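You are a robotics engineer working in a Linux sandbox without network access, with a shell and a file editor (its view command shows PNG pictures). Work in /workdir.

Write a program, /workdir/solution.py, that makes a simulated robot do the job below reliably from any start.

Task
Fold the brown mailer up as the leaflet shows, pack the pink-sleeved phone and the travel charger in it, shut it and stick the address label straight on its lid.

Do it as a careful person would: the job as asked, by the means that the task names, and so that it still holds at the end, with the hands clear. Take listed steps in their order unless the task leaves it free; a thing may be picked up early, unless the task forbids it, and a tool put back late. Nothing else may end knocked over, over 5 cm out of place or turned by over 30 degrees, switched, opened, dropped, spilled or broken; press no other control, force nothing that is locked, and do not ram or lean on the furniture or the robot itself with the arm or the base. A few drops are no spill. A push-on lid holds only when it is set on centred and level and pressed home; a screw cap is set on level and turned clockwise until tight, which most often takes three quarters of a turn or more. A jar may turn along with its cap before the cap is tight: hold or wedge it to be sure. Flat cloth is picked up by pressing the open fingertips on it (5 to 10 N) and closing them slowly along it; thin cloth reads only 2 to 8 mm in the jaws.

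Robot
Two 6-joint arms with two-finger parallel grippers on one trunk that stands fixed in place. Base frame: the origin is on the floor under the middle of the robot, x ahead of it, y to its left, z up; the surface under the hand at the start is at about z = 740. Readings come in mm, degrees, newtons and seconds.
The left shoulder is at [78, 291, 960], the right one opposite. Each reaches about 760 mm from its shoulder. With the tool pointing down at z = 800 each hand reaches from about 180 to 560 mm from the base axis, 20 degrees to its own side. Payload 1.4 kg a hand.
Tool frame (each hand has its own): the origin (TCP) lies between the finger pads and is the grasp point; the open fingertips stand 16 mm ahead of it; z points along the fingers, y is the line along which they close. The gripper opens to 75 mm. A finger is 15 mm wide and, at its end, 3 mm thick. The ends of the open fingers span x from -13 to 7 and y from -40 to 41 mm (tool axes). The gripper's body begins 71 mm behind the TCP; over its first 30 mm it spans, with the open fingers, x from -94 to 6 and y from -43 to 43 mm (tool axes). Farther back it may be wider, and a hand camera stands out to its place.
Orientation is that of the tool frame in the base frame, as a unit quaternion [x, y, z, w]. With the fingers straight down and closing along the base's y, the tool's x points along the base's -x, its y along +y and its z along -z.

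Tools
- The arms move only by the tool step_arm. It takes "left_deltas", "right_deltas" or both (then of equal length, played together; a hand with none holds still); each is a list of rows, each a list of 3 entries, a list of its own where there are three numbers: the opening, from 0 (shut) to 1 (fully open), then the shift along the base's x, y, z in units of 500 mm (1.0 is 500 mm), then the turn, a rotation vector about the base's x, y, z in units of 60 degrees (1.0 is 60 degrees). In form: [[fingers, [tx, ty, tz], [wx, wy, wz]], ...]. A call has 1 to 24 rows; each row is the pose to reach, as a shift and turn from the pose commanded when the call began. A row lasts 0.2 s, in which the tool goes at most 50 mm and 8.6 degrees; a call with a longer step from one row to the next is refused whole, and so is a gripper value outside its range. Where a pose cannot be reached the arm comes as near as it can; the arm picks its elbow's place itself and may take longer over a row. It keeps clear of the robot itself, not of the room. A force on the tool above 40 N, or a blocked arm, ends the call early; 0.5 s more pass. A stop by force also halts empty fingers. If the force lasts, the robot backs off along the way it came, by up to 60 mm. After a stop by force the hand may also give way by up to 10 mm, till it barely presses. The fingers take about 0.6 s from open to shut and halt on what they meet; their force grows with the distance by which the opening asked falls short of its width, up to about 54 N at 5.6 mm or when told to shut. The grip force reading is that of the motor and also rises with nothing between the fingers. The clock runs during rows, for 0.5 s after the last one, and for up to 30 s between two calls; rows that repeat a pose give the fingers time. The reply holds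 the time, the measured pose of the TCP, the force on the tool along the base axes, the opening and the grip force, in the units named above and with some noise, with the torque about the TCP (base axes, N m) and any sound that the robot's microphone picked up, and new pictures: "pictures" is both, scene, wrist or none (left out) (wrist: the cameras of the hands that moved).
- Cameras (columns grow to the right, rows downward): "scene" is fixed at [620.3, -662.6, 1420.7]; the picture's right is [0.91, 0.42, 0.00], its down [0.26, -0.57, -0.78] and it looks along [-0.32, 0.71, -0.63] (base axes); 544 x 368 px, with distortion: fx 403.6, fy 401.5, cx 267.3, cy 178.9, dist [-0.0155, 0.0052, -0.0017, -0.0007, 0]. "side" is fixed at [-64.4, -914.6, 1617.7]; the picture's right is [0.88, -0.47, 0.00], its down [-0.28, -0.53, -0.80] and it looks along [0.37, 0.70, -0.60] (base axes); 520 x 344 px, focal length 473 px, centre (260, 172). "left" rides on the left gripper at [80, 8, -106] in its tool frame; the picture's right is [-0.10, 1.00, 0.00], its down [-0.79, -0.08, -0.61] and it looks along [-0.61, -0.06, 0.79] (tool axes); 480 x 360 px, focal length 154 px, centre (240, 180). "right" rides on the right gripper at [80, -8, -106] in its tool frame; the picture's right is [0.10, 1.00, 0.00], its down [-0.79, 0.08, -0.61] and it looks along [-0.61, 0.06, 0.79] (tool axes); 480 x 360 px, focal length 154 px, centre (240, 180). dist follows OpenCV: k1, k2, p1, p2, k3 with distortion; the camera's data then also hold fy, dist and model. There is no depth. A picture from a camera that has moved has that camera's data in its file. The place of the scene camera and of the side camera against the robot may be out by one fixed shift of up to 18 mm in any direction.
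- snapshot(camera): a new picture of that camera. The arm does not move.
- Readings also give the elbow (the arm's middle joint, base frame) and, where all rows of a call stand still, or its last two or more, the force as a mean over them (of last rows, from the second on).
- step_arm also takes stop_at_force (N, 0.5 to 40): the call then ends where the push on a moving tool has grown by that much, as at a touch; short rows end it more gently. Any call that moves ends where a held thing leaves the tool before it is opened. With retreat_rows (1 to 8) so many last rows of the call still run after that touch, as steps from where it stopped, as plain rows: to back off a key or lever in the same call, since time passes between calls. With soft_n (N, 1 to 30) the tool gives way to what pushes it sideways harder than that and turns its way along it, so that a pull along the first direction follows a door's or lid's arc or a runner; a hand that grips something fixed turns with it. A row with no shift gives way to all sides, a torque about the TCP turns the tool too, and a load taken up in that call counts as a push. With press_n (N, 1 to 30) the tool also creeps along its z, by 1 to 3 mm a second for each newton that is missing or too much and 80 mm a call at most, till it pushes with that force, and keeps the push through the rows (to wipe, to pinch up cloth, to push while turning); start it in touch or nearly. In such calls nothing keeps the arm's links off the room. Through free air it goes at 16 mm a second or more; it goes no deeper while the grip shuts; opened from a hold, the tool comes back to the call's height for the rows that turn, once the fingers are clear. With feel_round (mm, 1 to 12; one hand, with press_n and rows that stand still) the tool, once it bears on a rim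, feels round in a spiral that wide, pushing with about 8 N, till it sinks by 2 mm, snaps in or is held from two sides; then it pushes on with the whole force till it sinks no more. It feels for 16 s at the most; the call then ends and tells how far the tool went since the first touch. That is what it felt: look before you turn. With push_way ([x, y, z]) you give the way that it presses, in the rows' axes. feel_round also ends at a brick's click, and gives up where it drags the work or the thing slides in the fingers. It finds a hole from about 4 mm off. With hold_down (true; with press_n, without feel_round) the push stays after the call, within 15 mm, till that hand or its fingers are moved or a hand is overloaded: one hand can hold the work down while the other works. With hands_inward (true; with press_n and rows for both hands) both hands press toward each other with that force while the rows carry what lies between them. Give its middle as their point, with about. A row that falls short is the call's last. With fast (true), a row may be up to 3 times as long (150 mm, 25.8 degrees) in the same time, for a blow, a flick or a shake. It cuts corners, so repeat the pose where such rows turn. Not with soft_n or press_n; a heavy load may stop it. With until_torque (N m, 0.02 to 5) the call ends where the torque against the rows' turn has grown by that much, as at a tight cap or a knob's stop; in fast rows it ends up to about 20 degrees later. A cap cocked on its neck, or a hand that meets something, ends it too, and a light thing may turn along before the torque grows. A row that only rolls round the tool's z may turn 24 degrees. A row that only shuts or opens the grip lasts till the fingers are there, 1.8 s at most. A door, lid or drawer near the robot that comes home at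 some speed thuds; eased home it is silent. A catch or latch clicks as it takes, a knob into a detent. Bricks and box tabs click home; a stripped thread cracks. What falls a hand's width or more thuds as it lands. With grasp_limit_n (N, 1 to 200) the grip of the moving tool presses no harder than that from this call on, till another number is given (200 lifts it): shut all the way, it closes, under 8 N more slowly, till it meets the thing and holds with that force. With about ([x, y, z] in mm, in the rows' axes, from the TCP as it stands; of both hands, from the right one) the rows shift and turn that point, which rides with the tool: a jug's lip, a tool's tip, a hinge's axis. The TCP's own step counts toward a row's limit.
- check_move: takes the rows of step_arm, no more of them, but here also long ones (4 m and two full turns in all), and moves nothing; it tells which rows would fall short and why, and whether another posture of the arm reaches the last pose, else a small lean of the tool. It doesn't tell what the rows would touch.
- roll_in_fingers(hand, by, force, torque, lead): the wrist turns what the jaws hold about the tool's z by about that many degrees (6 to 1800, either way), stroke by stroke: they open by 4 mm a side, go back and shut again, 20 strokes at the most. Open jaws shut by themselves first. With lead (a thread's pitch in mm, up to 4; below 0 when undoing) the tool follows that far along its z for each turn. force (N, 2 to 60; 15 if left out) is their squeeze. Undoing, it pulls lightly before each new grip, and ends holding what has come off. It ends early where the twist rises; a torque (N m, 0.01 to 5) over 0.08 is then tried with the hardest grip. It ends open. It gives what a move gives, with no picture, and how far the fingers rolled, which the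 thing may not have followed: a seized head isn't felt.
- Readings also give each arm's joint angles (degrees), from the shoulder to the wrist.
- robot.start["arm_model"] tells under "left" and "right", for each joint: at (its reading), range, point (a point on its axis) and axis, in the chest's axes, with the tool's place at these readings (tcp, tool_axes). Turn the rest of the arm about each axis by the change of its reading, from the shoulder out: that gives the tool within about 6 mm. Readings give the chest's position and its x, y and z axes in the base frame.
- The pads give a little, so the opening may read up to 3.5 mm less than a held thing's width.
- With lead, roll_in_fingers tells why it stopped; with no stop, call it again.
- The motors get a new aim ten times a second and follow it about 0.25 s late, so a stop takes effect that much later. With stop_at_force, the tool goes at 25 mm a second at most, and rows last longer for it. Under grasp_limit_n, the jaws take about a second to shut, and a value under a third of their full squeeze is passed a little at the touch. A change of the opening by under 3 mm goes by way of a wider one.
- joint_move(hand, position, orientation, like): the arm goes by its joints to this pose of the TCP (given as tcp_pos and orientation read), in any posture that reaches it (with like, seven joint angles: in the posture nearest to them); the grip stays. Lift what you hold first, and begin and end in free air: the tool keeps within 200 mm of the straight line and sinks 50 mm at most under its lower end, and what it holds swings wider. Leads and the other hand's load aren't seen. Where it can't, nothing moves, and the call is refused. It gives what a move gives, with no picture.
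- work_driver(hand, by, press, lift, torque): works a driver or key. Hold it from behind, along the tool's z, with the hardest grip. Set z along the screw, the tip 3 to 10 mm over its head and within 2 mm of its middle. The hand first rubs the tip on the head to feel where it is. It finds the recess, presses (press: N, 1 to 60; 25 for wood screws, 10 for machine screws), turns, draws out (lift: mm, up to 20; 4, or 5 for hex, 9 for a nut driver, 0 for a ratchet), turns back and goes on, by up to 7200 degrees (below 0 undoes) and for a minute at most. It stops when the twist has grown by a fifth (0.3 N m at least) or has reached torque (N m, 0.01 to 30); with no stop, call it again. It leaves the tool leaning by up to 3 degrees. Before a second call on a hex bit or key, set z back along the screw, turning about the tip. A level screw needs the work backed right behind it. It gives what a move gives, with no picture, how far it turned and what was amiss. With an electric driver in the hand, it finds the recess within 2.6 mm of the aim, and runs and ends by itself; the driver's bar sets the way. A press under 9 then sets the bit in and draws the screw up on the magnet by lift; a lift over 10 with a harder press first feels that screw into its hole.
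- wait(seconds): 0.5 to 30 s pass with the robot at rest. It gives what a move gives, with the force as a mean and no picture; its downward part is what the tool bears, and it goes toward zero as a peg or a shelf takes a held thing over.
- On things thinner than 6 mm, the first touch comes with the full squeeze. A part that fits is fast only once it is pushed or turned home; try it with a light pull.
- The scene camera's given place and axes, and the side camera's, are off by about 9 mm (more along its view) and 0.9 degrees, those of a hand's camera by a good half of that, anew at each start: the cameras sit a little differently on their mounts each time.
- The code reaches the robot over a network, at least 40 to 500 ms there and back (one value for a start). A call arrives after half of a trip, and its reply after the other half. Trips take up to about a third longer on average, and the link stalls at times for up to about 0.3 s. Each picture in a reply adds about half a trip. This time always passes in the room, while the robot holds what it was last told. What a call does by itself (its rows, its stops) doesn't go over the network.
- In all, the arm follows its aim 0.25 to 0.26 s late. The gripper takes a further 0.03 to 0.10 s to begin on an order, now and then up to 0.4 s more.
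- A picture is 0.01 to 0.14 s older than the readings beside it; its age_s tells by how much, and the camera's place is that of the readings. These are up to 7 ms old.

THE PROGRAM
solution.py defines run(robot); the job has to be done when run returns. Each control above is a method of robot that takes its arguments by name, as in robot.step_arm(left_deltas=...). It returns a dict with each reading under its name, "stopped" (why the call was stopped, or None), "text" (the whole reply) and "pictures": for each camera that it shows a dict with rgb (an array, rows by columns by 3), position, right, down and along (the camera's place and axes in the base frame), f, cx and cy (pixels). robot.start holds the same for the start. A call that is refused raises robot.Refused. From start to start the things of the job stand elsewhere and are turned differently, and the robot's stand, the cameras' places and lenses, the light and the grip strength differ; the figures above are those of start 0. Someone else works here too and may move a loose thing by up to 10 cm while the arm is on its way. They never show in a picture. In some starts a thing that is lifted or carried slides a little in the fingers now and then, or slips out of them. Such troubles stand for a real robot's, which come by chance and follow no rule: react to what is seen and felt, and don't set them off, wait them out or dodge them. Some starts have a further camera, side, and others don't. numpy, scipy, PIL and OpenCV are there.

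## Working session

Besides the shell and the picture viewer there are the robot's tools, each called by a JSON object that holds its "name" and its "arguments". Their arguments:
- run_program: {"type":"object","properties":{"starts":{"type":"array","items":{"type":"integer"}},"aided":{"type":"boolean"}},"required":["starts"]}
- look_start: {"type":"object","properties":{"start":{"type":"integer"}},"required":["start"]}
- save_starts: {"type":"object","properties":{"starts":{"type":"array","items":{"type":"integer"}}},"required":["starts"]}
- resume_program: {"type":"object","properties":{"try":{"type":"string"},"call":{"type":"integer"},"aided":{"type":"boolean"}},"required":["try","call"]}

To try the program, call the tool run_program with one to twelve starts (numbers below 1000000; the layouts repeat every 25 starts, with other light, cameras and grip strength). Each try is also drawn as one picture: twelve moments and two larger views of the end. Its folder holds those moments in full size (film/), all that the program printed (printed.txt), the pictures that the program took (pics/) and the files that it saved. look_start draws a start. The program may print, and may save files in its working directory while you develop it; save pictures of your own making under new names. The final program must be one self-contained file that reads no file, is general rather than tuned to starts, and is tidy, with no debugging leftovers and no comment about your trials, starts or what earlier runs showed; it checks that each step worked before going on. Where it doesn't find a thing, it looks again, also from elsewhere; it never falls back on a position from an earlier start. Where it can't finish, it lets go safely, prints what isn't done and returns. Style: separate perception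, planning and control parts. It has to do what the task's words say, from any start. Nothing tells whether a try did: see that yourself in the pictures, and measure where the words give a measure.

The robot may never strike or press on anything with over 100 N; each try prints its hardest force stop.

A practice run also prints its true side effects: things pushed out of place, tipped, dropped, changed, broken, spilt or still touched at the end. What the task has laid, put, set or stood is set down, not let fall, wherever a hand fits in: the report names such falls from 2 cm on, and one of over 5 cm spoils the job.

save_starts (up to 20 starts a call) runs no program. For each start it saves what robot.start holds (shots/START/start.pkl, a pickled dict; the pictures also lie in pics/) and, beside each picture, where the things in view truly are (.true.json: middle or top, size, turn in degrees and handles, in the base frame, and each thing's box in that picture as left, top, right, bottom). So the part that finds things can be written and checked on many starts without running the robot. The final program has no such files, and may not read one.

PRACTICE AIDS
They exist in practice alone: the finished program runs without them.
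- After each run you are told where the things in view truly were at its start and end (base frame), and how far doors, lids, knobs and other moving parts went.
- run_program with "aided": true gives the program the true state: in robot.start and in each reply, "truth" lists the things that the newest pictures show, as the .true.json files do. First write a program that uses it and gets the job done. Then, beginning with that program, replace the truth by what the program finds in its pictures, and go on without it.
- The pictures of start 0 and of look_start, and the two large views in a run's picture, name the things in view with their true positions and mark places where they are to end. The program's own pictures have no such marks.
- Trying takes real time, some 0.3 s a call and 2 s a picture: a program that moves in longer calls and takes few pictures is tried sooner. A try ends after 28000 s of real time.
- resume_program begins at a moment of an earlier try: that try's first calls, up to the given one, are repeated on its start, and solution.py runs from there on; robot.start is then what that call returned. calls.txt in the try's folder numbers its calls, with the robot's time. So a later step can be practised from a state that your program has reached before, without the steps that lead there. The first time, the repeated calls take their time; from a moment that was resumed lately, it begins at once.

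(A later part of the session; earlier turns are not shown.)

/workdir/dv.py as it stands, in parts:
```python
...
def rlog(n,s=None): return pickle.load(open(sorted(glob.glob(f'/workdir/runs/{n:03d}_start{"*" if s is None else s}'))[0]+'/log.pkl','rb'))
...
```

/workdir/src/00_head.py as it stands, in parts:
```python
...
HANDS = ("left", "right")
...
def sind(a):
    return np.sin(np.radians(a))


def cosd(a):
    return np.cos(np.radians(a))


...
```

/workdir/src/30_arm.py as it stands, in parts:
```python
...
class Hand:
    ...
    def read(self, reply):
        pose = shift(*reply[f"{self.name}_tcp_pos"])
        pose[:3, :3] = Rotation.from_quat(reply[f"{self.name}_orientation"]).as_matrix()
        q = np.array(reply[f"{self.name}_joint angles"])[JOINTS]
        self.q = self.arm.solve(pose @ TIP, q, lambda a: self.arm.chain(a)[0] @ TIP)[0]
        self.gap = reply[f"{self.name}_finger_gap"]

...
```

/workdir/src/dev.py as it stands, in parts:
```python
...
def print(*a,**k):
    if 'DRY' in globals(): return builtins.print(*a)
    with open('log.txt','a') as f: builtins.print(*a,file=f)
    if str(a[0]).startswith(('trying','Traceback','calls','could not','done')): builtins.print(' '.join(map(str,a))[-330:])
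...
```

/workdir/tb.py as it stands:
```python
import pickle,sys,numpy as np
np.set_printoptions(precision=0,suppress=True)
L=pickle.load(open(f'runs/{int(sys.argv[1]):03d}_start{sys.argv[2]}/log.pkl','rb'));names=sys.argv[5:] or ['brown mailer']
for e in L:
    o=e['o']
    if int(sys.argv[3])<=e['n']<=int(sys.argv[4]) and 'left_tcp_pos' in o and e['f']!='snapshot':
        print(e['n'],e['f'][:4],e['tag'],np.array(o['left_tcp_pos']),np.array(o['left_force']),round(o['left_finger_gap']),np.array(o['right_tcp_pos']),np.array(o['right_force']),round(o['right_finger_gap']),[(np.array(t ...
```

```bash
cd /workdir && grep -n -B3 -A2 'blocked\|cannot reach' runs/073_start11/log.txt | cut -c1-200 | head -40; python3 tb.py 73 11 270 290 x | cut -c1-150 | sed -n '1,3p;17,22p'; cat > t43.py <<'E'
exec(open('dv.py').read())
import sys
def tabs(r,s):
    T={};last=None
    for e in rlog(r,s):
        o=e['o']
        for t in o.get('truth') or []: T[t['name']]=t
        if e['f']!='step_arm' or e['tag'] not in ('near','astride','eased'): continue
        for sd in HANDS:
            a,p,q=[T.get(f'brown mailer {sd} {n}',{}).get('now',0) for n in ('outer wall','wall top','inner wall')]
            if a+p+q>235 and e['tag']=='near' and o[sd+'_finger_gap']>3: print(r,s,e['n'],sd[0],'u%.2f z%.2f'%(98.2+58.1*cosd(a)+6.8*cosd(a+p)+59*cosd(a+p+q),1.5+58.1*sind(a)+6.8*sind(a+p)+59*sind(a+p+q)),a,p,q,'gap',o[sd+'_finger_gap'],o[sd+'_grip_force'],'F',o[sd+'_force'],'fw bw',T['brown mailer front wall']['now'],T['brown mailer back wall']['now'],'click' in o['text'],bool(o['stopped']))
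if __name__=='__main__':
  for a in sys.argv[1:]: tabs(*map(int,a.split('_')))
E
python3 t43.py 72_3 72_12 73_2 73_20; python3 t43.py 73_5 | head -4;  python3 t43.py 73_11 | head -3
```

```text
77-round 142/152 ff 7.0 lag 8 r[76.7 22. 35.6] e[-1.3 4.4 7.2] F[-0.4 -4.1 -8.2] g0 | 380,170,741 -100 t0 lbe=-7 bw=140 rbe=-7
78-round 143/154 ff 8.8 lag 9 r[76.3 21.4 35. ] e[-1.7 4.7 8. ] F[-0.7 -4.5 -9.9] g0 | lbe=-10 rbe=-11
79-round 145/155 ff 11.2 lag 9 r[76.2 19.8 34.1] e[-1.8 3.6 7.8] F[-0.3 -5.5 -12.5] g0 | lbe=-16 bw=144 rbe=-17
80:  #185 step_arm stopped in row 2 (right hand): the arm was blocked; the commanded pose is now the measured one
81:trying again: stopped in row 2 (right hand): the arm was blocked; the commanded pose is now the measured one
82-FIT#197 [ 349.2 166.6 -115.6] in501 sh0.91 fo0.72 d[ 1.2 -0.4 -0.6] bw=82(83) lbe=0(-6)
83-CP 2 197
--
96-behind r[129.1 86.3 39.9] e[-0.3 -0.7 -0.3] F[-0.2 0.5 -0.3] g0 | lid=1
97-ear r[67.6 44.1 25.4] e[9.5 0.6 -0.7] F[-2. 2.6 -1.7] g0 | bw=86 lid=4 rbe=172
98-FIT#238 [393.9 120.2 -79.5] in464 sh0.89 fo0.64 d[ 2.9 0.2 -0.5] lbe=0(-6)
99:trying again: the right hand cannot reach [484.  68. 947.]
100-FIT#250 [392.5 121.5 -79.7] in450 sh0.88 fo0.63 d[ 1.5 1.5 -0.7] lbe=0(-6)
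101-clamped r[68.2 60.8 208. ] e[0.2 0.7 -0.1] F[0.2 -0.4 -8.3] g2 | 390,119,742 -80 t0 lid=1 rbe=90
--
114-astride l[-78. -20.3 30.7] e[1.4 4.7 1.9] F[0.2 -0.2 -1.8] g41 | liw=59 lwt=75 lbe=94
115-near l[-86.7 -20.4 20.8] e[2.4 4.8 2.9] F[0.2 -0.2 -1.3] g29 | liw=85 lwt=72 low=88 lbe=89 bw=82
116-  #288 step_arm stopped in row 2 (left hand): the held thing left the tool; the commanded pose is now the measured one
117:  #289 step_arm stopped in row 8 (right hand): the arm was blocked; the commanded pose is now the measured one
118:trying again: stopped in row 8 (right hand): the arm was blocked; the commanded pose is now the measured one
119-FIT#301 [384.1 157.6 -86.4] in386 sh0.89 fo0.53 d[2.1 0.6 0.6] fw=86(81) low=53(51) lwt=52(39) liw=65(62) rfe=90(76)
120-pinch l[-44.4 -58.5 45.6] e[0.6 0.9 -1.9] F[-0.3 -0.5 2.2] g2 | 382,157,741 -87 t0 liw=62 lwt=39 low=51 bw=80 rfe=76
270 step pinch [361. 381. 905.] [-0. -1.  0.] 30 [371. 119. 763.] [1. 1. 8.] 0 []
271 step pinch [361. 381. 905.] [-0. -0. -0.] 30 [365. 114. 753.] [ 0. -1. 28.] 0 []
272 step pinch [390. 372. 763.] [1. 0. 1.] 44 [365. 114. 753.] [-2. -1. 28.] 0 []
286 step level [373. 243. 786.] [1. 0. 1.] 41 [365. 114. 753.] [-0.  0. 28.] 0 []
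287 step astride [372. 250. 776.] [ 0. -1.  2.] 29 [365. 114. 753.] [-1. -1. 28.] 0 []
288 step near [372. 257. 775.] [-2. -1.  1.] 18 [371. 120. 763.] [ 1. -1.  6.] 0 []
289 step near [371. 259. 776.] [ 1.  0. -1.] 9 [371. 120. 763.] [-0.  1.  7.] 0 []
290 step near [371. 258. 776.] [-0.  0.  1.] 27 [371. 120. 764.] [1. 0. 2.] 0 []
72 3 258 l u80.48 z3.97 89.0 73.1 95.9 gap 17.1 1.2 F [-1.2, 0.6, -0.5] fw bw 84.9 86.0 False True
72 3 259 l u91.87 z3.07 90.2 68.5 111.5 gap 8.4 38.8 F [1.5, 0.6, -0.5] fw bw 84.8 86.0 False False
72 3 260 l u91.86 z2.46 89.8 74.3 105.9 gap 11.0 1.8 F [3.0, -2.3, 4.5] fw bw 84.7 85.8 False False
72 12 326 l u88.02 z3.14 89.6 69.8 106.5 gap 14.0 0.1 F [0.7, 0.8, -0.3] fw bw 86.4 86.1 False True
72 12 327 l u91.86 z3.07 90.0 68.7 111.3 gap 8.4 49.1 F [1.0, -0.1, -0.2] fw bw 86.4 86.1 False False
72 12 328 l u91.88 z1.62 89.6 81.8 98.6 gap 11.3 1.6 F [1.3, -2.9, 5.6] fw bw 86.4 86.1 True False
72 12 386 r u84.35 z3.30 89.3 72.3 100.5 gap 14.1 1.5 F [-0.3, 0.1, -1.4] fw bw 88.9 83.5 False True
72 12 387 r u92.00 z2.55 90.0 73.3 107.0 gap 8.5 49.6 F [0.4, -0.4, -0.7] fw bw 87.5 83.5 False False
72 12 388 r u91.79 z1.70 89.6 81.1 99.2 gap 10.3 0.0 F [-0.2, 1.6, 8.9] fw bw 87.5 83.5 True False
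73 2 228 l u91.94 z2.98 90.1 69.4 110.7 gap 8.5 51.0 F [0.5, -0.3, 0.2] fw bw 86.2 86.2 False False
73 2 229 l u91.88 z1.57 89.6 82.2 98.2 gap 10.3 0.8 F [2.0, -1.0, 5.3] fw bw 86.2 86.2 True False
73 2 259 r u91.84 z3.01 90.1 69.1 110.9 gap 8.5 43.9 F [0.0, -1.1, -0.9] fw bw 86.1 86.2 False False
73 2 260 r u91.89 z2.20 89.7 76.7 103.6 gap 10.3 0.9 F [2.0, 1.0, 7.0] fw bw 86.1 86.2 False False
73 20 256 l u91.88 z3.11 90.0 68.3 111.7 gap 8.4 39.7 F [1.5, -0.5, 0.0] fw bw 84.8 85.7 False False
73 20 257 l u91.89 z2.20 89.7 76.7 103.6 gap 10.7 0.7 F [0.7, -0.4, 5.1] fw bw 83.8 85.7 False False
73 20 290 r u91.84 z3.00 90.1 69.2 110.8 gap 8.7 38.9 F [0.8, 0.1, -1.6] fw bw 84.9 85.7 False False
73 20 291 r u91.81 z2.63 89.8 72.8 107.3 gap 10.2 0.2 F [0.5, 1.8, 5.9] fw bw 84.9 85.7 False False
73 5 289 l u91.86 z3.06 90.0 68.8 111.2 gap 8.7 39.4 F [0.0, -0.6, -1.6] fw bw 85.2 85.8 False False
73 5 290 l u91.72 z2.97 90.0 69.6 110.3 gap 11.0 0.7 F [3.2, -1.6, 4.1] fw bw 81.9 85.7 False False
73 5 476 r u79.79 z6.83 90.0 46.6 120.2 gap 15.5 7.4 F [-2.5, -1.3, -0.3] fw bw 84.4 76.3 False True
73 5 477 r u89.11 z4.69 90.5 53.4 123.1 gap 9.9 21.1 F [0.8, -0.6, 0.6] fw bw 84.5 76.3 False False
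73 11 288 l u81.89 z4.24 89.2 68.0 102.2 gap 17.5 0.2 F [-1.7, -0.7, 1.0] fw bw 88.7 82.1 False True
73 11 289 l u91.91 z3.17 90.3 67.5 112.5 gap 8.7 43.0 F [0.8, 0.1, -1.0] fw bw 88.6 82.4 False True
73 11 290 l u77.52 z5.86 89.0 63.4 102.2 gap 26.7 0.3 F [-0.5, 0.2, 1.2] fw bw 88.6 82.4 False False
```

```bash
cd /workdir && ls && wc -l src/*
```

```text
cal.pkl
clear.py
col.py
dims.py
dry.py
dv.py
ed.py
folded.pkl
geo.py
guard.py
hull.py
lay.py
maps.pkl
mk.py
mont.py
o1
o2
opt.py
pics
poses.pkl
rect.py
runs
scan.py
shots
show_true.py
sight.pkl
sol_073.py
solution.py
sr.py
src
src_bak1
src_bak2
src_bak3
start0
summ.py
t1.py
t10.py
t11.py
t12.py
t13.py
t14.py
t15.py
t16.py
t17.py
t18.py
t19.py
t2.py
t20.py
t21.py
t22.py
t3.py
t30.py
t31.py
t32.py
t33.py
t34.py
t35.py
t36.py
t37.py
t4.py
t40.py
t41.py
t42.py
t43.py
t5.py
t6.py
t7.py
t8.py
t9.py
tb.py
things.pkl
v
    98 src/00_head.py
   127 src/10_model.py
   401 src/20_see.py
   309 src/30_arm.py
   197 src/40_plan.py
   104 src/45_route.py
   181 src/50_bench.py
   516 src/55_moves.py
   233 src/60_job.py
    68 src/ctl0.py
    91 src/dev.py
    13 src/e1.py
    17 src/e2.py
    16 src/e3.py
    17 src/e4.py
    25 src/e5.py
    21 src/e6.py
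    16 src/x1.py
    21 src/x10.py
    15 src/x11.py
    24 src/x12.py
    15 src/x13.py
    16 src/x14.py
     8 src/x15.py
     5 src/x16.py
     3 src/x17.py
    11 src/x18.py
     6 src/x19.py
    15 src/x2.py
    10 src/x20.py
    26 src/x21.py
     6 src/x22.py
     4 src/x23.py
    14 src/x24.py
    20 src/x25.py
     2 src/x26.py
    12 src/x3.py
     2 src/x30.py
     2 src/x31.py
    17 src/x4.py
    19 src/x5.py
     9 src/x6.py
    20 src/x7.py
    21 src/x8.py
    19 src/x9.py
  2792 total
```

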